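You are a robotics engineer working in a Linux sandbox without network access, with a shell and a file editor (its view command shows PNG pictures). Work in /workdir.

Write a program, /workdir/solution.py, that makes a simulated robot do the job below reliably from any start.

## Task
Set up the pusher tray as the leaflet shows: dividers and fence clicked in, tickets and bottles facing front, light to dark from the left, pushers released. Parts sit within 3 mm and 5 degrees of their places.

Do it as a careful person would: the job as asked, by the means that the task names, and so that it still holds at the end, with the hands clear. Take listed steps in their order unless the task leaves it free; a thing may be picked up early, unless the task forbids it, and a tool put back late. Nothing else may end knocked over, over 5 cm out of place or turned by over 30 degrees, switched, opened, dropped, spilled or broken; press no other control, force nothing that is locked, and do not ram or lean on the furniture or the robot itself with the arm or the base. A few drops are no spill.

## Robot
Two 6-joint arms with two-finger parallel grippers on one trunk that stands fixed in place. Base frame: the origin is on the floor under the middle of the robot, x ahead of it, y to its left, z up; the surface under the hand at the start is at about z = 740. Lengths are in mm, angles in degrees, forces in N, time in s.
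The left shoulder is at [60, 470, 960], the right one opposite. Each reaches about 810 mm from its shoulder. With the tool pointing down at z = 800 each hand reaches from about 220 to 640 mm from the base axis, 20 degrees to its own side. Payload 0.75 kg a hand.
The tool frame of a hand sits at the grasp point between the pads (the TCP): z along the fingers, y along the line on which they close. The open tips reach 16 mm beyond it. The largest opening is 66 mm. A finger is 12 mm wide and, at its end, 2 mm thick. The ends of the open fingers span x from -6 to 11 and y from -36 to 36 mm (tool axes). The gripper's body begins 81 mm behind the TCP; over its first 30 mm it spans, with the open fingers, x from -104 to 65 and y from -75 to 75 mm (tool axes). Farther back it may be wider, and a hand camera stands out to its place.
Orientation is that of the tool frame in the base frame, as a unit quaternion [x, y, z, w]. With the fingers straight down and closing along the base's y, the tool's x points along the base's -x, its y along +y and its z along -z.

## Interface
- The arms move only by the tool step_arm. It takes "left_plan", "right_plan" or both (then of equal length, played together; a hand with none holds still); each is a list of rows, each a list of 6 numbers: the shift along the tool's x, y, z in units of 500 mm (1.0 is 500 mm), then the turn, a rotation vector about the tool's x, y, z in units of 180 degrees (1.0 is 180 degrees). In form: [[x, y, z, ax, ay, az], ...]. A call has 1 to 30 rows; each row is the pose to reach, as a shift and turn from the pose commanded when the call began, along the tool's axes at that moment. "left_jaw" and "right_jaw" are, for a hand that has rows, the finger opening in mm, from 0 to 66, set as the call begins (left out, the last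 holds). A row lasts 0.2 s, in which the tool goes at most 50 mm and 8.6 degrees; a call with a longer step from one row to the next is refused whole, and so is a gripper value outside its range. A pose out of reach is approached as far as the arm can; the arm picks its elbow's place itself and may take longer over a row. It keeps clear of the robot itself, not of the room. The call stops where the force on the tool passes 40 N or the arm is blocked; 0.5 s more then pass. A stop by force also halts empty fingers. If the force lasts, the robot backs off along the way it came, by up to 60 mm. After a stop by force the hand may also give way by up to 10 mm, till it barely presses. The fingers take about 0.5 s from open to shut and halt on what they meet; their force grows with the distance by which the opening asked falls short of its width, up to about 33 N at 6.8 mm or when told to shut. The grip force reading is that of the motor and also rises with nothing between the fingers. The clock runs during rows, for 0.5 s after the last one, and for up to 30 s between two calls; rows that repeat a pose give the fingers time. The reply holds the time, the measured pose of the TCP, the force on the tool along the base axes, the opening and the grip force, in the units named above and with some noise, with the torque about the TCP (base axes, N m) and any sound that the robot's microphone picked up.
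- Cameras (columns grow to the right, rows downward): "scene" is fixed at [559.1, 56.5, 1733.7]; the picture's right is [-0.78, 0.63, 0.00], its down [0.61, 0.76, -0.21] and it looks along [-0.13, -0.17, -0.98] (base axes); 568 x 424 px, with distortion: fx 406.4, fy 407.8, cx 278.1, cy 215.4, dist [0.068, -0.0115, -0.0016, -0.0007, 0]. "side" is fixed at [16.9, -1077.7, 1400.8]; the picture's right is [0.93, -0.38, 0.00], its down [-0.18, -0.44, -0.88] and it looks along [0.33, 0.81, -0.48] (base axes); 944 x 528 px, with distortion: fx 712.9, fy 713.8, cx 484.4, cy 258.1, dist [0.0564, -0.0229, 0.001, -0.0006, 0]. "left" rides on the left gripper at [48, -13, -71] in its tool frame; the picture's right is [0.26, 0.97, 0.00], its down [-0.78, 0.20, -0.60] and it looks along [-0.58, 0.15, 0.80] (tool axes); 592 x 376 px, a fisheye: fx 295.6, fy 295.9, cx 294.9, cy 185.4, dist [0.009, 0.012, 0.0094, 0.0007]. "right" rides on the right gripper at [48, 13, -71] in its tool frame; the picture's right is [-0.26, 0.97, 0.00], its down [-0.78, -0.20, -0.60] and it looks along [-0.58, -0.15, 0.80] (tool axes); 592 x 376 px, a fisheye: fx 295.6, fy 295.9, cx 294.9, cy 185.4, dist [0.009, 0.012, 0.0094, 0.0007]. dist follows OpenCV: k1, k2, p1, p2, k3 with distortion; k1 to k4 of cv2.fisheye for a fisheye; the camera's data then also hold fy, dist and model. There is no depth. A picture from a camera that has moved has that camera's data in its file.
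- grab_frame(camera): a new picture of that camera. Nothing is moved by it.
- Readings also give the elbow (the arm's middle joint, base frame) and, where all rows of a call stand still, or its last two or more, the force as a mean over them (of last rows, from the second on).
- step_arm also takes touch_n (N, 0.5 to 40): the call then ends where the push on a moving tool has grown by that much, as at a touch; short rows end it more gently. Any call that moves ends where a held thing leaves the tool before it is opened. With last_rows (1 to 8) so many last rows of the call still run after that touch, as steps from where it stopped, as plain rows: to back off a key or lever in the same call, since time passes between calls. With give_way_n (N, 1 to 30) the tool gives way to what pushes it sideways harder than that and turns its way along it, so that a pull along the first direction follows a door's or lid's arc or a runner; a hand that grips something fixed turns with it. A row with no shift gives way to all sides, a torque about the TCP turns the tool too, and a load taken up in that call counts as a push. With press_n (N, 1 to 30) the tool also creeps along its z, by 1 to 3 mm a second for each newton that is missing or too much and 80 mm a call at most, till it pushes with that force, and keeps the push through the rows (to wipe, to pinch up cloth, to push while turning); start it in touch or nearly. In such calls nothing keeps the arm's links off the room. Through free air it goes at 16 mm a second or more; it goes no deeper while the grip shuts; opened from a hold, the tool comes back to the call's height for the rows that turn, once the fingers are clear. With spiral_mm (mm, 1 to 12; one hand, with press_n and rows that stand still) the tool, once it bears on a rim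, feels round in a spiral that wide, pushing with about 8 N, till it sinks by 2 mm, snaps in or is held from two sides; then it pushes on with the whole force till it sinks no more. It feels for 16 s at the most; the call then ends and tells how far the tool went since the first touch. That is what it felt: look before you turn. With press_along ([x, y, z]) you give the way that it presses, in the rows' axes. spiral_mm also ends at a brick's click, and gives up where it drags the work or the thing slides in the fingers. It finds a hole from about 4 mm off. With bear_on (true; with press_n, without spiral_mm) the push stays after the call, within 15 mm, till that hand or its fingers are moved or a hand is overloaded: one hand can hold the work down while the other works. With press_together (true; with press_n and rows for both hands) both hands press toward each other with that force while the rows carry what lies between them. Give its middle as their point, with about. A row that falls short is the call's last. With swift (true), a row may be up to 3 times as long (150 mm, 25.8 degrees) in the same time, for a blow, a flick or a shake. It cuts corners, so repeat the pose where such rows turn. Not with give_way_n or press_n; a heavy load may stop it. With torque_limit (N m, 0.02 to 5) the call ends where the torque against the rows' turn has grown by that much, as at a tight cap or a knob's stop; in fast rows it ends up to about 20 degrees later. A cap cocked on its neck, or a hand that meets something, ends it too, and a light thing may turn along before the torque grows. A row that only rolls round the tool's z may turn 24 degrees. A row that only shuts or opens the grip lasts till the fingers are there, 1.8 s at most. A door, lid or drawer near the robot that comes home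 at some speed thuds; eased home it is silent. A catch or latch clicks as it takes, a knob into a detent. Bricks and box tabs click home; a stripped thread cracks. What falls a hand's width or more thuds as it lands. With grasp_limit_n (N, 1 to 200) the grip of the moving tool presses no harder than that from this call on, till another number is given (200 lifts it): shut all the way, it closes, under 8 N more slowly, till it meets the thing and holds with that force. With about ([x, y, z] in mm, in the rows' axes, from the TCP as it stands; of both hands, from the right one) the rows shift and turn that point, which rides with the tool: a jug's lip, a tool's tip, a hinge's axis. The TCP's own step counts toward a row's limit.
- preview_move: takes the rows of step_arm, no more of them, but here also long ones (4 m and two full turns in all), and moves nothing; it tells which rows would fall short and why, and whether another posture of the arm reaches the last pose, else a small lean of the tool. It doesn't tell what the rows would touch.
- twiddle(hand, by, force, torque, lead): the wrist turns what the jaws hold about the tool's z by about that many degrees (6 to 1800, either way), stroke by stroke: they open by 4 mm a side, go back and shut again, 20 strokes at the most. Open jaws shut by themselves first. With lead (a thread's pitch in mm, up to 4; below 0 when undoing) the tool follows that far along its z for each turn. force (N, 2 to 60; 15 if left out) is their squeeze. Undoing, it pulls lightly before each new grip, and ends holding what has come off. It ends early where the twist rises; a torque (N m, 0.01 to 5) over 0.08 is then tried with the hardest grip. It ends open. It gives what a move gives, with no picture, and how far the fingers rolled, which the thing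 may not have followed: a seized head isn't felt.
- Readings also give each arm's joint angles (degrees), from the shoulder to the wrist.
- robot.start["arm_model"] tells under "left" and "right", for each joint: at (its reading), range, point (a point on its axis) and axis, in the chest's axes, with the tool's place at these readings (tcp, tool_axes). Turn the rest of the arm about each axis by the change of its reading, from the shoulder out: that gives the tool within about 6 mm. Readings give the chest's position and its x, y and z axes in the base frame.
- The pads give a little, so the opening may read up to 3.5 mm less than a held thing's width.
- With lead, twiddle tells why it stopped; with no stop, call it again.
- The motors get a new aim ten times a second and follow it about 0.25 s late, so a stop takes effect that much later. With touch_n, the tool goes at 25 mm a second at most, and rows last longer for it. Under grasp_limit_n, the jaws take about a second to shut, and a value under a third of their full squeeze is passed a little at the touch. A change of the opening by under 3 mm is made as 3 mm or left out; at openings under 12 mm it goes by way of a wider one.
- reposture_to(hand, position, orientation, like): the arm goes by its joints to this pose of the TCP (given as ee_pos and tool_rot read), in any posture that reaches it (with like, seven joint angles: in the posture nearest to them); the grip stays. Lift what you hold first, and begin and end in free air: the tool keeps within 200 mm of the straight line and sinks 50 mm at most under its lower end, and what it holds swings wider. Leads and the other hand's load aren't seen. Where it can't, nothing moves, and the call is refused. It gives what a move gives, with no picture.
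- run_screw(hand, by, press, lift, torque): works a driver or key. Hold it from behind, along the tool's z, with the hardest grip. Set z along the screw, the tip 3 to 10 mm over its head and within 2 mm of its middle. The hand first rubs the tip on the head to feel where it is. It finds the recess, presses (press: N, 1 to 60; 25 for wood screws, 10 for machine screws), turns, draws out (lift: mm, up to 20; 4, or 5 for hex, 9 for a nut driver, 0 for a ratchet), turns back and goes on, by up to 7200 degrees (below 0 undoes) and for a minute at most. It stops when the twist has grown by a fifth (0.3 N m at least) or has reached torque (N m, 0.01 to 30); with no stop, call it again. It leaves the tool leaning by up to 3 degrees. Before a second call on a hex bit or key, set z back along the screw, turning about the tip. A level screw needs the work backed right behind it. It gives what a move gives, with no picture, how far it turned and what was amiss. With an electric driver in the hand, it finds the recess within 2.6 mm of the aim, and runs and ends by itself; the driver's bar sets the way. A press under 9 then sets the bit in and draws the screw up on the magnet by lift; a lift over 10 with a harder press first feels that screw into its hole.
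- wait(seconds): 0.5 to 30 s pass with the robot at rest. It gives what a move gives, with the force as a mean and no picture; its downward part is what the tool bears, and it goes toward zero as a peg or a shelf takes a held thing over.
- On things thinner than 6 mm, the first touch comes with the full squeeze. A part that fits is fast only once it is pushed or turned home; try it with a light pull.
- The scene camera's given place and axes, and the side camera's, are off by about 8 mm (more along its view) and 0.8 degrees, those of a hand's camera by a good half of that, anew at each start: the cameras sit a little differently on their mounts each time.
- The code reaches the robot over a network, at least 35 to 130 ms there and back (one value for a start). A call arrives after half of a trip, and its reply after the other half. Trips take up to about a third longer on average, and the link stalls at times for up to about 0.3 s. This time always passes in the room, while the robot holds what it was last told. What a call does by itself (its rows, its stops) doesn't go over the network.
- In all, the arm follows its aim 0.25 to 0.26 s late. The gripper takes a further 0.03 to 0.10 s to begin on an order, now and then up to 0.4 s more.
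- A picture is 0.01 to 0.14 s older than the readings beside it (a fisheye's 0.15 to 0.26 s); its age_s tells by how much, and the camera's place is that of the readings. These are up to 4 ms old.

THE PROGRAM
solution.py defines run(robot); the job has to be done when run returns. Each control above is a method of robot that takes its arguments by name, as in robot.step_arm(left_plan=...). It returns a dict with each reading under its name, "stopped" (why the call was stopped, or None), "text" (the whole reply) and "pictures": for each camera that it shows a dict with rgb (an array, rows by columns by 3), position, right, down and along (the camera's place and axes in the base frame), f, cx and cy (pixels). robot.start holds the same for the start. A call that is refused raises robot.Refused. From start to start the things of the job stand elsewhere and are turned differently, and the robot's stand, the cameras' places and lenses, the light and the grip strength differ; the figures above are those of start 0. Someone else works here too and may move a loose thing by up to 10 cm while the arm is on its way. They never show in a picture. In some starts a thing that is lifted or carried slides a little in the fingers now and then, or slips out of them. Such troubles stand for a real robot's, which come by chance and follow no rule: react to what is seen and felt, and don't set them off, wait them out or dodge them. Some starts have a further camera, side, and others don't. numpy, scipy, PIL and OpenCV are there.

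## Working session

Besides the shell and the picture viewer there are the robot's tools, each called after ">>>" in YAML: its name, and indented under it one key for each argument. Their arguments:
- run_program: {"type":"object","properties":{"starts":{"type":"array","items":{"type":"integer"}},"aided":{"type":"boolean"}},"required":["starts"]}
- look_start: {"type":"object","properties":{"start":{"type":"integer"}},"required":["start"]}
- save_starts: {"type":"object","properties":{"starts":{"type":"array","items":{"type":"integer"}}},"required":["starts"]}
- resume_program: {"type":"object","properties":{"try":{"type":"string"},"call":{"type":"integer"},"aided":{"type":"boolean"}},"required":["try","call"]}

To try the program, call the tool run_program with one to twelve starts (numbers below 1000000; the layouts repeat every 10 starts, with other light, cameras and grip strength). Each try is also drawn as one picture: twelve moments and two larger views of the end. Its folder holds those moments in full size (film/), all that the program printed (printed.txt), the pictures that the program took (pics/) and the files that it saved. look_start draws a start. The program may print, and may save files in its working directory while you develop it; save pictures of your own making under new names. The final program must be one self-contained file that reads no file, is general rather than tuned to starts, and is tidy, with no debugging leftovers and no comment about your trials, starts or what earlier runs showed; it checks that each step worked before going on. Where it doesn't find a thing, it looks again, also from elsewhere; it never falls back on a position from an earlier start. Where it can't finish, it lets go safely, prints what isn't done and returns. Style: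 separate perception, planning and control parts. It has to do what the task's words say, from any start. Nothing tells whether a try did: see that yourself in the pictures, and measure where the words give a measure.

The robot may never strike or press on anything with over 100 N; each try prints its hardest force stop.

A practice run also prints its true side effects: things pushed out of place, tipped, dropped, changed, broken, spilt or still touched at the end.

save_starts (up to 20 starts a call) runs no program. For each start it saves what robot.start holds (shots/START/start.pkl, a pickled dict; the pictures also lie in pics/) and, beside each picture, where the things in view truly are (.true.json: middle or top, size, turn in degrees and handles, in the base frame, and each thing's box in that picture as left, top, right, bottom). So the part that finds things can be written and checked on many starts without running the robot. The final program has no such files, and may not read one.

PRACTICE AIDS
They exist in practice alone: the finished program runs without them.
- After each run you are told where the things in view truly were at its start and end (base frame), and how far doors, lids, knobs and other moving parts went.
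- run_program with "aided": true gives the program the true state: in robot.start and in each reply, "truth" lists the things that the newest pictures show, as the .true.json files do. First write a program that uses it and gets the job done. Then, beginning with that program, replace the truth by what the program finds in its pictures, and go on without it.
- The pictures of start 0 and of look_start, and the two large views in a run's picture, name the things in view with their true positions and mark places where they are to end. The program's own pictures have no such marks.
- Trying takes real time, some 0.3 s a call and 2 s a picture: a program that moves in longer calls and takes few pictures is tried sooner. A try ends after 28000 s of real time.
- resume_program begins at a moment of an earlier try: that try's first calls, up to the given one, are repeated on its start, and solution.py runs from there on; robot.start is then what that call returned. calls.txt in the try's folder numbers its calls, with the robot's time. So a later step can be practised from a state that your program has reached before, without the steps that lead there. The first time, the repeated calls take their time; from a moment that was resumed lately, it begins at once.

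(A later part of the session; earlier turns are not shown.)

```bash
cd /workdir && cat src/h_hand.py src/e_things.py
```

```text
# ======================================================================================
# Control: moving one hand
# ======================================================================================

JOINT_STIFFNESS = np.array([1.8, 3.8, 3.8, 1.0, 1.0, 0.47])      # N m per degree
# Degrees by which each joint gives under the weights at the elbow, the wrist and the tool, at 500 mm from its axis.
JOINT_SAG = np.array([[0, 0, 0], [0.8, 0.9, 0.05], [0, 0.79, 0.22], [0, 0, 1.44], [0, 0, 0.9], [0, 0, 0]])
SHORTEST_STRETCH, LONGEST_STRETCH = 190.0, 584.0                  # from the shoulder to the wrist
BASE_ROOM = 100.0                                                 # kept between the gripper and the arm's first axis
EMPTY = 0.8                                                       # the opening of shut, empty fingers is less
ROW_UNITS = np.array([500.0] * 3 + [180.0] * 3)


class Trouble(Exception):
    """A step did not work out."""


class Hand:
    """One arm with its gripper and camera. Poses are true ones, as far as the calibration knows.

    The joints are soft and have friction: each trails its command by a lag, which lies at one end
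    of a band while the joint moves. The commands given here lead the wanted angles by that lag.
    """

    def __init__(self, robot, side):
        self.robot, self.side = robot, side
        self.sign = 1 if side == "left" else -1
        self.read_links = Linkage(robot.start["arm_model"][side], pose(robot.start["chest position"]))
        self.links = self.read_links
        self.mount, self.balance = MOUNTS[side], np.ones(3)
        self.take(robot.start)
        self.commanded = self.angles.copy()
        self.bias = np.zeros(6)
        self.heard = ""
        self.barred = []                    # postures that the arm has failed to reach
        self.load = self.grasp = None       # the thing held, and the tool's pose in its frame
        self.refuge = None                  # where that thing can be set down, and the opening that frees it

    def take(self, reply):
        """Take over the readings of a reply."""
        angles = np.array(reply[self.side + "_joint angles"], float)[self.read_links.moving]
        tool, rates = self.read_links.rates(angles)
        miss = np.array(reply[self.side + "_ee_pos"]) - tool[:3, 3]
        self.angles = angles + rates[:3].T @ np.linalg.solve(rates[:3] @ rates[:3].T + 25 * np.eye(3), miss)
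        self.opening = reply[self.side + "_gripper_width"]

    @property
    def tool(self):
        return self.links.forward(self.angles)

    def lead(self, angles, senses):
        """The command that brings the joints to these angles, as they turn in the given senses."""
        tool, points, axes = self.read_links.chain(angles)
        weights = np.array([points[2], points[4], tool[:3, 3]])
        moments = np.einsum("jwk,jk->jw", np.cross(weights - points[:, None], DOWN), axes) / 500
        play = np.array([0.27, 0.11 + 0.69 * abs(moments[1, 1]), 0.41, 0.05, 0.09, 0.25])
        return angles + self.bias - (JOINT_SAG * moments).sum(axis=1) + senses * play

    def posture(self, goal, margin=0.0):
        """Joint angles for a pose of the tool, with the elbow up and the wrist bent down; None if there are none."""
        if self.links.stretch(goal) > LONGEST_STRETCH + 25:
            return None
        angles = self.links.estimate(goal)
        return angles if self.allowed(angles, margin) else None

    def allowed(self, angles, margin=0.0):
        low, high = self.read_links.limits.T
        if (angles < low + 3).any() or (angles > high - 3).any() or abs(angles[3]) > 100 or angles[4] < 12:
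            return False
        tool = self.read_links.forward(angles)
        off_base = np.hypot(*(carry(tool, BODY_POINTS) - self.read_links.shoulder)[:, :2].T).min()
        return (SHORTEST_STRETCH + margin < self.read_links.stretch(tool) < LONGEST_STRETCH - margin
                and off_base > BASE_ROOM + margin)

    def reaches(self, *goals, margin=0.0):
        return all(angles is not None and all(np.abs(angles - other).max() > 6 for other in self.barred)
                   for angles in (self.posture(goal, margin) for goal in goals))

    def way(self, start, end, count):
        """Steps between two postures, each as evenly spaced joint angles and a pose on the tool's straight line."""
        first, last = self.links.forward(start)[:3, 3], self.links.forward(end)[:3, 3]
        for part in np.arange(1, count + 1) / count:
            angles = start + part * (end - start)
            yield angles, pose(first + part * (last - first), self.links.forward(angles)[:3, :3])

    def course(self, goals, pace):
        """Joint angles, one set for a row, that lead the tool along straight lines through the goals."""
        course, start = [], self.angles
        for goal in goals:
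            end = self.posture(goal, -4.0)
            if end is None:
                raise Trouble("the %s hand cannot reach %s" % (self.side, np.round(goal[:3, 3])))
            end = self.links.solve(goal, end)
            count = int(max(1, np.ceil(norm((goal - self.links.forward(start))[:3, 3]) / pace),
                            np.ceil(np.abs(end - start).max() / min(7.0, 1.0 + pace / 4))))
            for midway, tool in self.way(start, end, count):
                angles = self.links.solve(tool, midway)
                course.append(angles if self.allowed(angles, -6.0) else midway)
            start = end
        return course

    def send(self, commands, jaw=None, hold=1, **options):
        """Play joint commands as rows."""
        aims, last = [], self.commanded
        for command in commands:
            step = as_six(inverse(self.read_links.forward(last)) @ self.read_links.forward(command))
            count = int(max(1, np.ceil(norm(step[:3]) / 46), np.ceil(norm(step[3:]) / 8.0)))
            aims += [last + (command - last) * part / count for part in range(1, count + 1)]
            last = command
        aims += [last] * hold
        while aims:
            back = inverse(self.read_links.forward(self.commanded))
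            steps = [as_six(back @ self.read_links.forward(aim)) for aim in aims[:30]]
            count = next((i for i, step in enumerate(steps) if i and norm(step[3:]) > 150), len(steps))
            options[self.side + "_plan"] = [(step / ROW_UNITS).tolist() for step in steps[:count]]
            if jaw is not None:
                options[self.side + "_jaw"] = float(jaw)
            reply = self.robot.step_arm(**options)
            self.take(reply)
            self.heard += " ".join(str(value) for key, value in reply.items() if "sound" in key or "heard" in key)
            self.commanded, aims = aims[count - 1], aims[count:]
            if reply["stopped"]:
                if "measured one" in reply["text"]:
                    self.commanded = self.angles.copy()
                raise Trouble("the %s arm was stopped: %s" % (self.side, reply["stopped"]))
            if "out of reach" in reply["text"]:
                self.give_in(last, "the %s arm fell short" % self.side)
            if self.load and self.opening < EMPTY:
                raise Trouble("the %s hand has lost the %s" % (self.side, self.load))

    def follow(self, course, jaw=None, hold=2, free=True, **options):
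        """Lead the joints through a course of angles. `free` says that nothing else holds the tool back."""
        steps = np.diff([self.angles] + course, axis=0)
        travel = np.abs(steps).sum(axis=0)
        senses = np.sign(steps) * (travel > 0.06)
        self.send([self.lead(angles, sense) for angles, sense in zip(course, senses)], jaw, hold, **options)
        if free:
            if norm((self.tool - self.links.forward(course[-1]))[:3, 3]) > 15:
                self.give_in(course[-1], "the %s hand is held back" % self.side)
            self.bias += 0.06 * np.abs(senses[-1]) * (self.commanded - self.lead(self.angles, senses[-1]))

    def move(self, *goals, pace=35.0, jaw=None, within=None, **options):
        """Go through the goals; with `within`, correct the last pose till it is that near (mm)."""
        self.follow(self.course(goals, pace), jaw, **options)
        for _ in range(4 if within else 0):
            if self.miss(goals[-1]) > within:
                self.follow(self.course(goals[-1:], 10.0), **options)

    def miss(self, goal):
        """How far the tool is off a pose, in mm; height counts less, and a degree as a mm."""
        tool = self.tool
        return norm(np.r_[(tool - goal)[:3, 3] * (1, 1, 0.4), turn_vector(inverse(goal) @ tool)])

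    def press(self, force, hold=2):
        """Press down with a force (N) on what the tool touches."""
        torque = np.degrees(self.links.rates(self.angles)[1][:3].T @ (0, 0, -force)) / 1000
        command = self.lead(self.angles, np.tanh(torque / 0.2)) + torque / JOINT_STIFFNESS
        self.send(np.linspace(self.commanded, command, 4)[1:], hold=hold)

    def grip(self, opening, rows=3, **options):
        self.send([], opening, rows, **options)

    def settle_in(self, angles):
        """Go to joint angles by the robot's own means, after which its commanded pose is known exactly."""
        aim = self.read_links.forward(angles)
        like = np.zeros(7)
        like[self.read_links.moving] = angles
        self.take(self.robot.reposture_to(hand=self.side, position=aim[:3, 3].tolist(), like=like.tolist(),
                                          orientation=Rotation.from_matrix(aim[:3, :3]).as_quat().tolist()))
        self.commanded = angles

    def give_in(self, angles, reason):
        """Stop straining toward joint angles that the arm does not reach."""
        self.barred.append(angles)
        self.commanded = self.lead(self.angles, 0)
        self.settle_in(self.commanded)
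        raise Trouble(reason)

    def look(self, masked=True):
        view = View(self.robot.grab_frame(camera=self.side)["pictures"][self.side], self.balance)
        view.pose = self.tool @ self.mount
        if masked:
            view.blocked = finger_mask(view, self.mount, self.opening)
        return view


# ======================================================================================
# Perception: the shapes of the things
# ======================================================================================

TABLE = 740.0
UP, DOWN = (0, 0, 1), (0, 0, -1)


class Shape:
    """A kind of thing, in a frame at the middle of its underside: its edges and the boxes that it fills.

    The first `clear` boxes are see-through. `coarse` is the spacing of edge points in a search, and
    `slides` tells for some of the six axes by how much a fit can stick wrongly. `falls` holds turns
    in which the thing may come to rest, and `twins` turns about its middle that leave its form alike.
    `whole` is the same kind with the edges that it shows when it doesn't stand in its usual way.
    """

    def __init__(self, name, layers, boxes, coarse, slides, clear=0, falls=(), twins=(), whole=None):
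        self.name, self.layers, self.coarse, self.clear = name, layers, coarse, clear
        self.slides = [sense * size * np.eye(6)[axis] for axis in slides for size in slides[axis] for sense in (1, -1)]
        self.boxes = [(np.array(low, float), np.array(high, float)) for low, high in boxes]
        self.low = np.min([low for low, _ in self.boxes], axis=0)
        self.high = np.max([high for _, high in self.boxes], axis=0)
        self.middle = (self.low + self.high) / 2
        self.skin = np.concatenate([hull_points(box_corners(low, high), max(6.0, norm(high - low) / 30))
                                    for low, high in self.boxes])
        self.rests = [np.eye(4)] + [self.resting(fall) for fall in falls]
        self.twins = [pose(self.middle) @ twin @ pose(-self.middle) @ spin(z=flip)
                      for twin in (np.eye(4), *twins) for flip in (0, 180)]
        self.whole = copy.copy(self)
        self.whole.layers = whole or layers

    def resting(self, place):
        """The pose, turned like the given one, in which the thing rests with its middle over the origin."""
        return shift(*-carry(place, self.middle)[:2], -carry(place, self.skin)[:, 2].min()) @ place

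    def solids(self, frame):
        return [(frame, low, high) for low, high in self.boxes]

    def screens(self, frame):
        return self.solids(frame)[self.clear:]


# The tray's x runs from its front to its back, its y to the left.
TRAY_HALF, TRAY_TOP = (108.8, 91.8), 18.0
LANES, PACKED = (52.0, 0.0, -52.0), (-63.0, -37.0, -11.0)
PUSHER_PARKED, PUSHER_THICK, PUSHER_HALF, PUSHER_TOP = 74.2, 3.0, 14.9, 53.8


def pusher_shape(x=0.0, y=0.0, z=0.0):
    """A pusher's plate and the spring behind it; the frame lies at the foot of the plate's face."""
    at = np.array([x, y, z])
    low, high = at + (0, -PUSHER_HALF, 0), at + (PUSHER_THICK, PUSHER_HALF, PUSHER_TOP)
    boxes = [(low - (1, 1, 0), high + 1), (low - (0, 1, 0), at + (20, PUSHER_HALF + 1, 12))]
    edges = Edges("grey", box_outline(low + (0, 0, 5), high, -1, skip=[DOWN]), 2.0)
    return Shape("pusher", [edges], boxes, 10.0, {0: (4,)})


def tray_shape(parked):
    """The tray, with the pushers of the given lanes drawn back."""
    (length, width), top = TRAY_HALF, TRAY_TOP
    edges = box_outline((-length, -width, 0), (length, width, top))
    edges.append(((-length, 5 - width, top), (-length, width - 5, top), (-1, 0, -1), [(-1, 0, 0)]))
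    boxes = []
    for lane in LANES:
        for side in (1, -1):
            edges.append(((-63.8, lane + 4 * side, top), (71.2, lane + 4 * side, top), (0, -side, 0), [UP]))
        edges += 2 * [((-64.8, lane - 3, top), (-64.8, lane + 3, top), (1, 0, 0), [UP])]
    for lane in parked:
        pusher = pusher_shape(PUSHER_PARKED, lane, top)
        edges += pusher.layers[0].listed
        boxes += pusher.boxes
    return Shape("tray", [Edges("grey", edges, 4.0, boxes)], boxes + [((-length, -width, 0), (length, width, top))],
                 30.0, {0: (12, 24, 36)})


# Dividers, the fence and tickets are flat: their x runs along them.
FOOT_HALF, FOOT_TOP = 4.85, 5.5


def rail_shape(name, length, top, rim_low=None):
    """A clear blade on a white foot; with `rim_low`, it has a red rim from there up."""
    foot = (-length / 2, -FOOT_HALF, 0), (length / 2, FOOT_HALF, FOOT_TOP)
    sides = top_outline(foot[0][:2], foot[1][:2], FOOT_TOP)
    rim = (-length / 2, -1.3, rim_low or top - 1), (length / 2, 1.3, top)
    layers = [Edges("pale", sides[0::2], 5.0, [rim]), Edges("pale", 3 * sides[1::2], 3.0, [rim])]
    blade = (-length / 2, -1.3, FOOT_TOP), (length / 2, 1.3, top)
    whole = [Edges("pale", box_outline(*foot, -1), 5.0)]
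    if rim_low:
        layers.append(Edges("red", box_outline(*rim, -1), 4.0))
        whole.append(layers[-1])
    else:
        layers.append(Edges("pale", top_outline(rim[0][:2], rim[1][:2], top), 8.0))
        whole.append(Edges("pale", box_outline(*blade, -1, skip=[DOWN]), 4.0, [foot]))
    fall = spin(x=90 + np.degrees(np.arctan2(FOOT_HALF - 1.3, top - FOOT_TOP)))
    return Shape(name, layers, [blade, foot, rim], 20.0, {0: (7, 14), 1: (3,)}, 1, [fall], whole=whole)


TICKET_HALF, TICKET_TOP, LABEL_LOW, LABEL_TOP = (20.9, 1.7), 41.0, 14.5, 27.5
RACK_PLACES, RACK_FLOOR = (-70.0, 0.0, 70.0), 5.0
RACK_BOX = np.array([-101.0, -20.0, -RACK_FLOOR]), np.array([101.0, 20.0, 12.0])


def ticket_shape(name, places):
    """Coloured plates in a row, each with a white label on the face that looks along -y."""
    length, half = TICKET_HALF

    def band(rim, label, outward):
        low, high = sorted((rim, label))
        outline = [edge for x in places for edge in
                   box_outline((x - length, -half, low), (x + length, half, high), -1, skip=[-np.array(outward)])]
        borders = [((x + 3 - length, -half, label), (x + length - 3, -half, label), outward, [(0, -1, 0)])
                   for x in places]
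        return [Edges("warm or pale", outline, 2.0), Edges("warm", borders, 3.0)]

    upper, lower = band(TICKET_TOP, LABEL_TOP, UP), band(0.0, LABEL_LOW, DOWN)
    boxes = [((x - length, -half, 0), (x + length, half, TICKET_TOP)) for x in places]
    return Shape(name, upper, boxes, 12.0, {0: (3,), 1: (2, 4), 4: (16,)},
                 falls=[spin(x=angle) for angle in (90, -90, 45, -45)] + [spin(y=24), spin(y=-24)],
                 twins=[spin(y=angle) for angle in (90, 180, 270)], whole=upper + lower)


# A bottle's front looks along its -x.
BOTTLE_HALF, BOTTLE_SHOULDER = (12.3, 22.1), 60.5
CAP_RADIUS, CAP_BOTTOM, CAP_TOP = 10.8, 63.0, 92.5


def bottle_shape():
    body = (-BOTTLE_HALF[0], -BOTTLE_HALF[1], 0), (BOTTLE_HALF[0], BOTTLE_HALF[1], BOTTLE_SHOULDER)
    cap = (-CAP_RADIUS, -CAP_RADIUS, BOTTLE_SHOULDER), (CAP_RADIUS, CAP_RADIUS, CAP_TOP)
    layers = [Edges("warm", box_outline(*body, -1), 3.0, [cap]),
              Edges("pale", cylinder_outline(CAP_RADIUS, CAP_BOTTOM, CAP_TOP), 3.0)]
    return Shape("bottle", layers, [body, cap], 20.0, {0: (4,), 5: (10, 22)},
                 falls=[spin(y=90), spin(y=90) @ spin(z=90)])


# The leaflet's board leans back on its easel; its x runs up the board from the middle of its lower edge.
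BOARD_LEAN = shift(z=4) @ spin(y=-61)
BOARD = Shape("leaflet", [Edges("pale", top_outline((0, -210), (300, 210), 0), 12.0)],
              [((0, -210, -150), (300, 210, 0))], 25.0, {})
TRAY, PUSHER, BOTTLE = tray_shape(LANES), pusher_shape(), bottle_shape()
TICKET, RACK = ticket_shape("ticket", [0.0]), ticket_shape("row of tickets", RACK_PLACES)
DIVIDER, FENCE = rail_shape("divider", 160.0, 38.0), rail_shape("fence", 158.0, 48.5, 44.5)


# ======================================================================================
# Perception: finding and measuring things
# ======================================================================================

def locate(views, shape, guess, spread, boxes=(), reach=8, about=None):
    """Fit a thing's pose in the room to pictures.

    `spread` is the doubt of the guess along and about the thing's own axes, or those of the frame `about`.
    """
    pivot = guess if about is None else about
    own = inverse(pivot) @ guess
    boxes = [(inverse(guess) @ frame, low, high) for frame, low, high in boxes]
    parts = [(view, edges, lambda x, placed=inverse(view.pose) @ pivot: placed @ nudge(x) @ own, boxes)
             for view in views for edges in shape.layers]
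    reaches = [value for value in (20, 16, 12, 8, 5, 3) if value <= reach] + [2, 2]
    best = first = fit_edges(parts, spread, None, reaches)
    for slide in shape.slides if about is None else ():
        if best.share < 0.93 and (np.abs(first.x + slide) < 4 * np.array(spread))[slide != 0].all():
            fit = fit_edges(parts, spread, first.x + slide, reaches[-5:])
            best = fit if fit.share > best.share + 0.01 else best
    best.pose = pivot @ nudge(best.x) @ own
    return best


def likely_places(views, shape, frame, half, yaws, most, step=3.0, blur=1.8, taken=(), rest=None):
    """The best supported poses of a thing about a frame, with their support, best first.

    Its middle keeps clear of the boxes that are `taken`.
    """
    rest = shape.rests[0] if rest is None else rest
    sweeps = [sweep(view, shape, rest, frame, half, yaws, step, blur) for view in views]
    xs, ys = sweeps[0][:2]
    support, count = (sum(each[i] for each in sweeps) for i in (2, 3))
    score = support / (count + 0.3 * count.max() / len(views) + 1)
    best, turned = score.max(axis=0), score.argmax(axis=0)
    grid = carry(frame, np.stack(np.meshgrid(xs, ys, [10], indexing="ij"), -1)[:, :, 0])

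    def strike_out(boxes):
        for place, low, high in boxes:
            local = carry(inverse(place), grid)
            best[((local > low - 9) & (local < high + 9)).all(axis=-1)] = -1

    strike_out(taken)
    places = []
    for _ in range(most):
        i, j = np.unravel_index(best.argmax(), best.shape)
        places.append((frame @ flat_pose(xs[i], ys[j], 0, yaws[turned[i, j]]) @ rest, float(best[i, j])))
        strike_out([(places[-1][0], shape.low, shape.high)])
    return places


ARM_ERROR_SPREAD = np.r_[2, 1.2, 1.2, 3.5, 3.5, 3, 3, 3, 1.2, 1.2, 3, 0.3, 0.3, 0.3, 2, 2, 2, 0.3, 0.3, 0.3]


def calibrate_arms(hands, sightings, tray):
    """Errors of the arms, and the tray's place, from sightings (hand, joint angles, tray in the tool's frame)."""
    count = len(ARM_ERROR_SPREAD)
    spread = np.r_[np.tile(ARM_ERROR_SPREAD, len(hands)), 30, 30, 10]
    noise = np.array([0.7, 0.7, 0.7, 0.25, 0.25, 0.25])

    def unpack(x):
        links = {hand: hand.read_links.with_errors(x[i * count:(i + 1) * count]) for i, hand in enumerate(hands)}
        return links, tray @ flat_pose(x[-3], x[-2], 0, x[-1])

    def misses(x):
        links, place = unpack(x)
        back = inverse(place)
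        return np.concatenate([as_six(back @ links[hand].forward(angles) @ seen) / noise
                               for hand, angles, seen in sightings])

    x = np.zeros(len(spread))
    for stage in range(4):
        miss, slopes = jacobian(misses, x)
        size = np.repeat((miss.reshape(-1, 6) ** 2).mean(axis=1), 6)
        weight = 1 / (1 + size / 4) if stage > 1 else np.ones(len(miss))
        x -= np.linalg.solve(slopes.T @ (slopes * weight[:, None]) + np.diag(spread ** -2.0),
                             slopes.T @ (miss * weight) + x / spread ** 2)
    return unpack(x)
```

```bash
cd /workdir && cat src/g_plan.py
```

```text
# ======================================================================================
# Planning: places in the tray, grasps and routes
# ======================================================================================

class Slot:
    """A place in the tray's frame. A part is lowered into it from the height `rim`, `behind` mm behind it."""

    def __init__(self, name, shape, place, shade=None, rim=TRAY_TOP, behind=0.0):
        self.name, self.shape, self.place, self.shade, self.rim, self.behind = name, shape, place, shade, rim, behind
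        self.clicks = shape in (DIVIDER, FENCE)
        self.play = 2.0 if self.clicks else 6.5     # a part that stops less than this too high is in

    def hover(self, over=8.0):
        """Shift from the place to where the part hangs before it is lowered."""
        return shift(self.behind, 0, self.rim + over - self.place[2, 3])


GROOVE_FLOOR, TICKET_FLOOR = 12.0, 6.0
ROWS = (-61.0, -33.0, -5.0)
DIVIDER_SLOTS = [Slot("divider %d" % (i + 1), DIVIDER, shift(17, y, GROOVE_FLOOR))
                 for i, y in enumerate((78, 26, -26, -78))]
FENCE_SLOT = Slot("fence", FENCE, flat_pose(-77.3, 0, GROOVE_FLOOR, -90))
TICKET_SLOTS = [Slot(shade + " ticket", TICKET, flat_pose(-99.3, lane, TICKET_FLOOR, -90), shade)
                for shade, lane in zip(SHADES, LANES)]
BOTTLE_SLOTS = [Slot("%s bottle %d" % (shade, i + 1), BOTTLE, shift(row, lane, TRAY_TOP), shade, 50.0, 14.0)
                for i, row in enumerate(ROWS) for shade, lane in zip(SHADES, LANES)]
# In the leaflet's order. The dividers go in from the right, so that the left grooves can serve for a change of hands.
SLOTS = DIVIDER_SLOTS[::-1] + [FENCE_SLOT] + TICKET_SLOTS[::-1] + BOTTLE_SLOTS
STOPOVERS = DIVIDER_SLOTS + TICKET_SLOTS + [Slot("lane", BOTTLE, shift(42, lane, TRAY_TOP), rim=50.0) for lane in LANES]

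# Height of the grasp point on each kind, and the opening of the fingers that leaves it free.
GRASP_HEIGHT = {DIVIDER: 36.0, FENCE: 45.0, TICKET: 45.0, BOTTLE: 93.0}
JAW = {DIVIDER: 16.0, FENCE: 16.0, TICKET: 10.0, BOTTLE: 34.0}
WIDE = 66.0
OVER_ALL = TABLE + 145      # from here up, the tool clears whatever stands on the table
BODY_BOXES = ((-36, -75, -111), (36, 75, -81)), ((36, -26, -92), (66, 26, -65)), ((-125, -45, -150), (-30, 45, -105))
WRIST_BOX = (-50, -50, -250), (50, 50, -150)
BODY_POINTS = np.concatenate([hull_points(box_corners(*box), 14.0) for box in BODY_BOXES])
WRIST_POINTS = hull_points(box_corners(*WRIST_BOX), 34.0)
FINGER_POINTS = np.concatenate([hull_points(hull, 5.0) for hull in FINGER_HULLS])


def gripper_points(opening):
    """Points on the fingers, the gripper's body, its camera, its bracket and the wrist, in the tool's frame."""
    fingers = [finger_points(FINGER_POINTS, opening, side) for side in (1, -1)]
    return np.concatenate([BODY_POINTS, WRIST_POINTS] + fingers)


def gripper_solids(tool, opening):
    """Boxes that a gripper fills."""
    pieces = [finger_points(FINGER_POINTS[(FINGER_POINTS[:, 2] > back) & (FINGER_POINTS[:, 2] < front)], opening, side)
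              for side in (1, -1) for back, front in ((-76, -38), (-42, -15), (-19, 3), (0, 18))]
    return [(tool, np.min(points, axis=0), np.max(points, axis=0)) for points in pieces + list(BODY_BOXES)]


def extent(hand, opening=None):
    """Points on a hand's gripper and on what it holds."""
    points = gripper_points(max(hand.opening, opening or 0))
    return np.concatenate([points, carry(inverse(hand.grasp), hand.load.shape.skin)]) if hand.load else points


def clearance(points, solids, enough=30.0):
    """The least distance of points from boxes, or less than zero if they are inside one."""
    least, first, last = enough, points.min(axis=0), points.max(axis=0)
    for frame, low, high in solids:
        middle, half = carry(frame, (low + high) / 2), np.abs(frame[:3, :3]) @ (high - low) / 2
        if np.maximum(first - middle - half, middle - half - last).max() < least:
            local = (points - frame[:3, 3]) @ frame[:3, :3]
            beyond = np.maximum(low - local, local - high)
            deepest = np.maximum(np.maximum(beyond[:, 0], beyond[:, 1]), beyond[:, 2])
            near = deepest < least
            if near.any():
                least = min(least, (np.linalg.norm(np.maximum(beyond[near], 0), axis=1) + np.minimum(deepest[near], 0)).min())
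    return least


def leg_clearance(hand, first, last, points, solids):
    """The clearance of points in the tool's frame on a hand's straight way between two poses."""
    start, end = (hand.posture(tool, -25.0) for tool in (first, last))
    if start is None or end is None:
        return -np.inf
    count = 2 + int(norm((last - first)[:3, 3]) / 12 + np.abs(end - start).max() / 6)
    return clearance(np.concatenate([carry(tool, points) for _, tool in hand.way(start, end, count)] +
                                    [carry(first, points)]), solids)


def heading_of(tool):
    """The way that the camera looks out from under the gripper."""
    return np.degrees(np.arctan2(-tool[0, 1], tool[1, 1]))


def pitch_of(tool):
    return np.degrees(np.arctan2(-tool[2, 0], -tool[2, 2]))


class Grasp:
    """A pose of the tool in a thing's frame, with a cost and the opening that leaves the thing free.

    For a grasp `by_edges`, the fingertips go on down to what the thing lies on, and they squeeze gently.
    """

    def __init__(self, cost, tool, jaw, on_cap=False, by_edges=False):
        self.cost, self.tool, self.jaw, self.on_cap, self.by_edges = cost, tool, jaw, on_cap, by_edges

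    def squared(self, tool):
        """The grasp that a pose of the tool becomes as the shutting fingers draw the thing into their middle."""
        closing = unit(tool[:3, 1] * (1, 1, 0)) if self.on_cap else self.tool[:3, 1]
        rotation = turn(np.degrees(np.cross(tool[:3, 1], closing))) @ tool[:3, :3]
        middle = np.zeros(3) if self.on_cap else self.tool[:3, 3]
        return pose(tool[:3, 3] - closing * (closing @ (tool[:3, 3] - middle)), rotation)


def top_grasps(shape):
    """Grasps of a thing that stands."""
    height, jaw = GRASP_HEIGHT[shape], JAW[shape]
    for pitch in range(0, 50, 5):
        cost = (pitch / 30) ** 2
        if shape is BOTTLE:
            for heading in range(-180, 180, 10):
                yield Grasp(cost + (heading / 25) ** 2, pointing(0, 0, height, heading, pitch), jaw, True)
        else:
            for heading in (0, 180):
                for along in (0,) if shape is TICKET else (0, -10, -20, -30, 10, 20):
                    yield Grasp(cost + (along / 12) ** 2, spin(z=heading) @ pointing(along, 0, height, 0, pitch), jaw)


def slanted_grasps():
    """Grasps of a bottle that lies: by its body, or by its cap."""
    back = shift(-2.7, 0, -10)
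    for pitch in (*range(-135, -20, 15), *range(30, 140, 15)):
        cost = ((abs(pitch) - 50) / 25) ** 2
        for heading, half in zip((0, 90, 180, 270), 2 * BOTTLE_HALF[::-1]):
            for height in (48, 36):
                yield Grasp(cost + (48 - height) / 12, pointing(0, 0, height, heading, pitch) @ back, 2 * half + 12)
        for heading in range(0, 360, 15):
            yield Grasp(cost + 4, pointing(0, 0, 78, heading, pitch) @ back, JAW[BOTTLE], True)


def flat_grasps(shape):
    """Grasps of a fallen rail or ticket that leave its top free: by its edges, or a ticket by its faces."""
    tip, top = shift(-FINGER_TIP_NEAR[0], 0, -17), shape.high[2]
    if shape is TICKET:
        spots, across, width = [(0, 0, 12), (0, 0, 20)], 90, 2 * TICKET_HALF[0]
    else:
        spots, across, width = [(x, 0, top / 2) for x in (-60, -42, 42, 60)], 0, top
    for spot, face, flip, pitch in itertools.product(spots, (90, -90), (0, 180), range(0, 50, 10)):
        yield Grasp((pitch / 18) ** 2 + (spot[0] / 50) ** 2,
                    shift(*spot) @ spin(x=face) @ pointing(0, 0, 3, across + flip, pitch) @ tip, width + 14, by_edges=True)
    for angle, flip in itertools.product(range(75, 290, 15), (0, 180)) if shape is TICKET else ():
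        yield Grasp(((abs(angle - 180) - 70) / 40) ** 2,
                    shift(z=17) @ spin(y=angle) @ pointing(0, 0, 26, flip), JAW[TICKET] + 4)


def strain(hand, tool):
    """A cost that grows as the arm nears its full stretch or the hand turns back on it; None beyond that."""
    toward = tool[:3, 3] - hand.links.shoulder
    twist = abs(wrap(heading_of(tool) - np.degrees(np.arctan2(toward[1], toward[0]))))
    stretch = hand.links.stretch(shift(z=35) @ tool)
    if twist > 140 or stretch > LONGEST_STRETCH + 10:
        return None
    return (max(stretch - 540, 0) / 25) ** 2 + (twist / 110) ** 4


def wrist_cost(hand, tool):
    """A cost for a forearm that is rolled far or a wrist that is nearly straight."""
    roll, bend = hand.posture(tool)[3:5]
    return (roll / 60) ** 2 + (max(30 - bend, 0) / 12) ** 2


def crowding(room):
    """A cost for the room that is left round the gripper."""
    return (max(8 - room, 0) / 5) ** 2 + 20 * (room < 1)


def staleness(thing, hand, grasp):
    """A cost for trying again what has failed."""
    return 2.5 * sum(hand is other and norm(as_six(inverse(grasp.tool) @ tool)) < 9 for other, tool in thing.tried)


class Transfer:
    """A hand takes a thing by a grasp to a place in the tray's frame.

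    That is in a slot, or in the air if the other hand takes it `onward` from there, or else on the table.
    """

    def __init__(self, cost, hand, thing, grasp, place, slot=None, onward=None):
        self.cost, self.hand, self.thing, self.grasp, self.place = cost, hand, thing, grasp, place
        self.slot, self.onward = slot, onward


def cheapest(transfers):
    return min(filter(None, transfers), key=lambda each: each.cost, default=None)


def direct_transfer(hands, scene, thing, start, slot, holder=()):
    """The best way for one hand to take a thing by its top from a pose to a slot, or None.

    `holder` are the boxes of a gripper that holds the thing at first.
    """
    places = [slot.place] + [slot.place @ spin(z=180)] * (thing.shape in (DIVIDER, FENCE))
    options = []
    for hand, place, grasp in itertools.product(hands, places, top_grasps(thing.shape)):
        strains = [strain(hand, end @ grasp.tool) for end in (start, scene.tray @ place)]
        if None not in strains:
            cost = grasp.cost + sum(strains) + staleness(thing, hand, grasp)
            options.append(Transfer(cost, hand, thing, grasp, place, slot))
    solids, points, best = scene.solids(thing), gripper_points(JAW[thing.shape]), None
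    for option in sorted(options, key=lambda each: each.cost):
        if best and option.cost > best.cost:
            break
        tool = option.grasp.tool
        ends = [start @ tool, scene.tray @ option.place @ tool]
        if option.hand.reaches(*ends, shift(z=35) @ ends[0], scene.tray @ slot.hover(20) @ option.place @ tool):
            option.cost += sum(crowding(clearance(carry(end, points), boxes))
                               for end, boxes in zip(ends, (solids + list(holder), solids)))
            best = cheapest([best, option])
    return best


def access(hand, place, grasp, solids):
    """The cost of coming down to a thing's grasp, or None if the hand can't."""
    tool = place @ grasp.tool
    cost = strain(hand, tool)
    if cost is None or not hand.reaches(tool, shift(z=40) @ tool):
        return None
    points = carry(tool, gripper_points(grasp.jaw))
    room = clearance(np.concatenate([points + (0, 0, rise) for rise in (0, 20, 40, 70)]), solids)
    return cost + crowding(room) + wrist_cost(hand, tool) if room > 1 else None


def ways_to_take(hands, scene, thing, start, grasps):
    """The cost, hand and grasp of each way to take a fallen thing from above; best first."""
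    solids, takes = scene.solids(thing), []
    for hand, grasp in itertools.product(hands, grasps):
        tool = start @ grasp.tool
        cost = access(hand, start, grasp, solids) if abs(tool[2, 1]) < 0.6 and tool[2, 2] < -0.45 else None
        if cost is not None:
            takes.append((grasp.cost + cost + (tool[2, 1] / 0.15) ** 2 + staleness(thing, hand, grasp), hand, grasp))
    return sorted(takes, key=lambda take: take[0])


def table_transfers(hands, scene, thing, start, rest):
    """Ways to take a lying bottle from a pose to a free spot of the table, where it rests as given; best first."""
    solids = scene.solids(thing)
    takes = ways_to_take(hands, scene, thing, start,
                         [grasp for grasp in slanted_grasps() if (rest @ grasp.tool)[2, 2] < 0.01])
    spots = [shift(*spot, TABLE) for spot in scene.spots]
    options = []
    for spot, yaw in itertools.product(spots, range(0, 360, 20)):
        place = spot @ spin(z=yaw) @ rest
        if clearance(carry(place, thing.shape.skin), solids[1:]) > 25:
            way = norm(turn_vector(inverse(start) @ place)) / 90 + norm((spot - scene.tray)[:2, 3]) / 100
            options += [(cost + way, hand, grasp, place) for cost, hand, grasp in takes[:10]]
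    ready = []
    for cost, hand, grasp, place in sorted(options, key=lambda option: option[0]):
        while ready and ready[0].cost < cost:
            yield ready.pop(0)
        last = access(hand, place, grasp, solids)
        if last is not None:
            ready.append(Transfer(cost + last, hand, thing, grasp, inverse(scene.tray) @ place))
            ready.sort(key=lambda each: each.cost)
    yield from ready


def plan_handover(hands, scene, thing):
    """The best way to stand a fallen rail or ticket in a slot: one hand lifts it, and the other takes its top."""
    taken, options = [other.slot for other in scene.things], []
    slots = [slot for slot in SLOTS if slot.shape is thing.shape and slot not in taken]
    for cost, giver, grasp in ways_to_take(hands, scene, thing, thing.pose, list(flat_grasps(thing.shape)))[:12]:
        # In the air, the two tools lean toward each other from their shoulders.
        up, across = -unit(grasp.tool[:3, 2] + DOWN), giver.sign * unit(DOWN - grasp.tool[:3, 2])
        own = inverse(pose(thing.shape.middle, np.c_[np.cross(across, up), across, up]))
        takers = [hand for hand in hands if hand is not giver]
        for lean, slot in itertools.product((-10, 10, 30), slots):
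            meeting = shift(370, 0, TABLE + 190) @ spin(y=-lean) @ own
            tool = meeting @ grasp.tool
            if giver.reaches(tool, tool @ shift(z=-50)):
                onward = direct_transfer(takers, scene, thing, meeting, slot, gripper_solids(tool, grasp.jaw - 8))
                if onward and onward.cost < 20:
                    total = cost + onward.cost + wrist_cost(giver, tool) + wrist_cost(onward.hand, meeting @ onward.grasp.tool)
                    options.append(Transfer(total, giver, thing, grasp, inverse(scene.tray) @ meeting, None, onward))
    return cheapest(options)


def plan_righting(hands, scene, thing):
    """The next move that stands a fallen bottle up: at once, or after laying it where it is easier to grasp."""
    def standing_up(start):
        return next(table_transfers(hands, scene, thing, start, thing.shape.rests[0]), None)

    best = standing_up(thing.pose)
    if best is None or best.cost > 11:
        side = max((rest @ spin(z=flip) for rest in thing.shape.rests[1:] for flip in (0, 180)),
                   key=lambda rest: rest[2, :3] @ thing.pose[2, :3])
        tried = []
        for first in table_transfers(hands, scene, thing, thing.pose, side):
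            place = scene.tray @ first.place
            if all(norm(turn_vector(inverse(place) @ other)) > 30 for other in tried):
                tried.append(place)
                second = standing_up(place)
                if second and second.cost < (best.cost - 3 if best else 11):
                    return first
    return best


def plan_transfer(hands, scene, thing, slot):
    """The next move that brings a thing to a slot: there at once, or to where it can be grasped anew."""
    best = direct_transfer(hands, scene, thing, thing.pose, slot)
    taken = [slot] + [other.slot for other in scene.things]
    for stop in STOPOVERS if best is None or best.cost > 10 else ():
        if stop.shape is thing.shape and stop not in taken and norm((scene.tray @ stop.place - thing.pose)[:2, 3]) > 9:
            first = direct_transfer(hands, scene, thing, thing.pose, stop)
            second = first and direct_transfer(hands, scene, thing, scene.tray @ stop.place, slot)
            if second:
                first.cost += second.cost + 6
                best = cheapest([best, first])
    return best


def open_slots(scene):
    """The empty slots of the leaflet's present step; a lane is filled from the front."""
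    empty = [slot for slot in SLOTS if all(thing.slot is not slot for thing in scene.things)]
    step = [slot for slot in empty if slot.shape is empty[0].shape]
    return [slot for i, slot in enumerate(step)
            if slot.shape is not BOTTLE or all(other.shade != slot.shade for other in step[:i])]


def choose_transfer(hands, scene):
    """The next move, and the slot that it leads toward, if any.

    What has fallen on the tray goes first, then what stands, the nearest first, and then what lies on the table.
    """
    def recovery(things):
        transfer = cheapest((plan_righting if thing.shape is BOTTLE else plan_handover)(hands, scene, thing)
                            for thing in things if not thing.stands)
        if transfer:
            yield transfer, transfer.onward.slot if transfer.onward and transfer.onward.slot.clicks else None

    def filling(slot):
        goal = scene.tray @ slot.place
        options = [plan_transfer(hands, scene, thing, slot) for thing in scene.loose(slot.shape)
                   if thing.shade == slot.shade and thing.stands]
        if any(options):
            yield min(filter(None, options), key=lambda each: each.cost + norm((each.thing.pose - goal)[:2, 3]) / 25), slot

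    slots = open_slots(scene)
    loose = scene.loose(slots[0].shape)
    for choice in itertools.chain(recovery(filter(scene.in_tray, loose)), *map(filling, slots), recovery(loose)):
        return choice
    raise Trouble("no hand can bring a part to the place of the " + slots[0].name)


def pusher_grasp(x, lane, pitch, lean):
    """Pose of the tool in the tray's frame that holds a pusher by its side edges, with its face at x."""
    return shift(x + PUSHER_THICK / 2, lane, TRAY_TOP + PUSHER_TOP - 6) @ spin(x=lean) @ \
        pointing(0, 0, 0, 0, pitch) @ shift(-2.7, 0, -10)


def pusher_jaw(lean):
    """The opening of the fingers that leaves a pusher free."""
    return 2 * PUSHER_HALF + 7 + 0.2 * abs(lean)


def plan_release(hands, scene, lane):
    """Hand, lean, first pitch, and last place and pitch, to lead a pusher as near to its bottles as can be."""
    solids, options = scene.solids(without=lane), []
    for hand, size in itertools.product(hands, range(0, 30, 5)):
        lean = -hand.sign * size

        def room(x, pitch, spare):
            tool = scene.tray @ pusher_grasp(x, lane, pitch, lean)
            if not hand.reaches(tool, shift(z=20) @ tool):
                return -np.inf
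            return clearance(carry(tool, gripper_points(pusher_jaw(lean) + spare)), solids)

        first = next((pitch for pitch in range(-5, 45, 5) if room(PUSHER_PARKED, pitch, 0) > -np.inf), None)
        if first is not None:
            x, last = next(((x, pitch) for x in range(16, 62, 3) for pitch in range(first, -15, -5)
                            if room(x, pitch, 0) > 2.5), (62, first))
            cost = x / 8 + (size / 14) ** 2 + ((first - last) / 15) ** 2 + crowding(room(PUSHER_PARKED, first, 4))
            options.append((cost, hand, lean, first, x, last))
    if not options:
        raise Trouble("no hand reaches a pusher")
    return min(options, key=lambda option: option[0])[1:]


def within_reach(hand, goal):
    """The goal itself, or the nearest pose on the line through the shoulder that the hand reaches."""
    inward = unit((hand.links.shoulder - goal[:3, 3]) * (1, 1, 0))
    for step in sorted(range(-120, 300, 4), key=abs):
        near = shift(*(step * inward)) @ goal
        if hand.reaches(near, margin=2.0):
            return near
    raise Trouble("the %s hand cannot get near %s" % (hand.side, np.round(goal[:3, 3])))


def at_height(tool, height):
    return shift(z=height - tool[2, 3]) @ tool


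def standoff(hand, tool, points, solids, up=75.0):
    """A clear pose behind and over the given one, from which the camera shows what lies under that."""
    back = turn((0, 0, heading_of(tool))) @ (-35 - 2 * pitch_of(tool), 0, 0)
    for rise in np.arange(up, 260, 12):
        post = within_reach(hand, shift(*back[:2], rise) @ tool)
        if clearance(carry(post, points), solids) > 16:
            break
    return post


def plan_route(hand, start, end, points, solids, room=14.0):
    """Poses that lead to the end: straight, with that much room, or else up, across and down."""
    if leg_clearance(hand, start, end, points, solids) > room:
        return [end]
    lowest = min(start[2, 3], end[2, 3])
    for height in np.arange(lowest, lowest + 300, 10):
        corners = [within_reach(hand, at_height(tool, height)) if height > tool[2, 3] + 1 else tool
                   for tool in (start, end)]
        if leg_clearance(hand, *corners, points, solids) > 13:
            return [corner for corner in corners if corner is not start and corner is not end] + [end]
    raise Trouble("the %s hand has no clear way" % hand.side)


def parking(hand):
    return pointing(330, hand.sign * 400, 1060)


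# The middle and the half size of the part of the table that each hand looks after.
HALVES = {"left": (np.array([440.0, 190.0]), (230, 220)), "right": (np.array([440.0, -270.0]), (230, 220))}


def survey_poses(hand, variant):
    """Poses from which a hand's camera shows its half of the table; each variant looks from elsewhere."""
    y = 190 if hand.side == "left" else -300
    poses = [pointing(200, y, 950), pointing(290, y, 1020, 0, -10), pointing(390, y, 1040, 0, -10),
             pointing(490, y, 1020), pointing(360, y + hand.sign * 130, 1000, -90 * hand.sign)]
    ahead, inward, rise, roll = ((0, 0, 0, 0), (25, 60, 10, 20), (10, -50, -20, -20), (40, 110, -30, 0))[variant % 4]
    return [within_reach(hand, shift(ahead, -hand.sign * inward, rise) @ each @ spin(z=roll)) for each in poses]


def aimed(hand, target, bearing, slant, distance, roll=0.0):
    """Pose of the tool whose camera looks at a point from a distance, with the point clear of the fingers."""
    return pointing(*target, bearing, slant) @ spin(z=roll) @ shift(z=-distance) @ spin(y=20) @ pose(-hand.mount[:3, 3])


def plan_reading(hands, scene, thing):
    """A hand, and a pose from which it sees the front or the back of a thing squarely; None if there is none."""
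    label, solids, screens, options = LABELS[thing.shape], scene.solids(), scene.screens(thing), []
    for hand, flip, aside, slant, distance in itertools.product(hands, (0, 180), (0, -30, 30, -55, 55), (30, 40, 50),
                                                                (160, 220)):
        place = thing.pose @ spin(z=flip)
        spots, inward = carry(place, label.spots.reshape(-1, 3)), -place[:3, :3] @ label.normal
        tool = aimed(hand, spots.mean(axis=0), np.degrees(np.arctan2(inward[1], inward[0])) + aside, slant, distance)
        eye, cost = (tool @ hand.mount)[:3, 3], strain(hand, tool)
        if cost is not None and label.squareness(place, eye) > 0.4 and not hidden_by(screens, eye, spots).any():
            options.append((cost + distance / 100 - 5 * label.squareness(place, eye), hand, tool))
    return next(((hand, tool) for _, hand, tool in sorted(options, key=lambda option: option[0])
                 if hand.reaches(tool, margin=5.0) and clearance(carry(tool, gripper_points(WIDE)), solids) > 18), None)


def overview_poses(hand, target, count):
    """Poses that show a point from postures as unlike as can be, in a handy order."""
    toward = target - hand.links.shoulder
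    ahead = np.degrees(np.arctan2(toward[1], toward[0]))
    tools, postures = [], []
    for bearing, slant, distance, roll in itertools.product(range(-40, 41, 20), (8, 25, 42), (230, 290),
                                                            range(-70, 71, 35)):
        tool = aimed(hand, target, ahead + bearing, slant, distance, roll)
        if tool[2, 3] > OVER_ALL and tool[0, 3] < 520 and tool[2, 2] < -0.8 and tool[0, 2] > -0.25:
            if hand.reaches(tool, margin=15.0) and hand.posture(tool)[4] > 30:
                tools.append(tool)
                postures.append(hand.posture(tool) * (2, 1, 1, 1, 1, 0.6))
    if not tools:
        return []
    apart = np.linalg.norm(np.array(postures)[:, None] - np.array(postures), axis=2)
    chosen = [int(apart.sum(axis=1).argmin())]
    while len(chosen) < min(count, len(tools)):
        chosen.append(int(apart[:, chosen].min(axis=1).argmax()))
    order = [chosen.pop(0)]
    while chosen:
        order.append(chosen.pop(int(apart[order[-1], chosen].argmin())))
    return [tools[i] for i in order]
```

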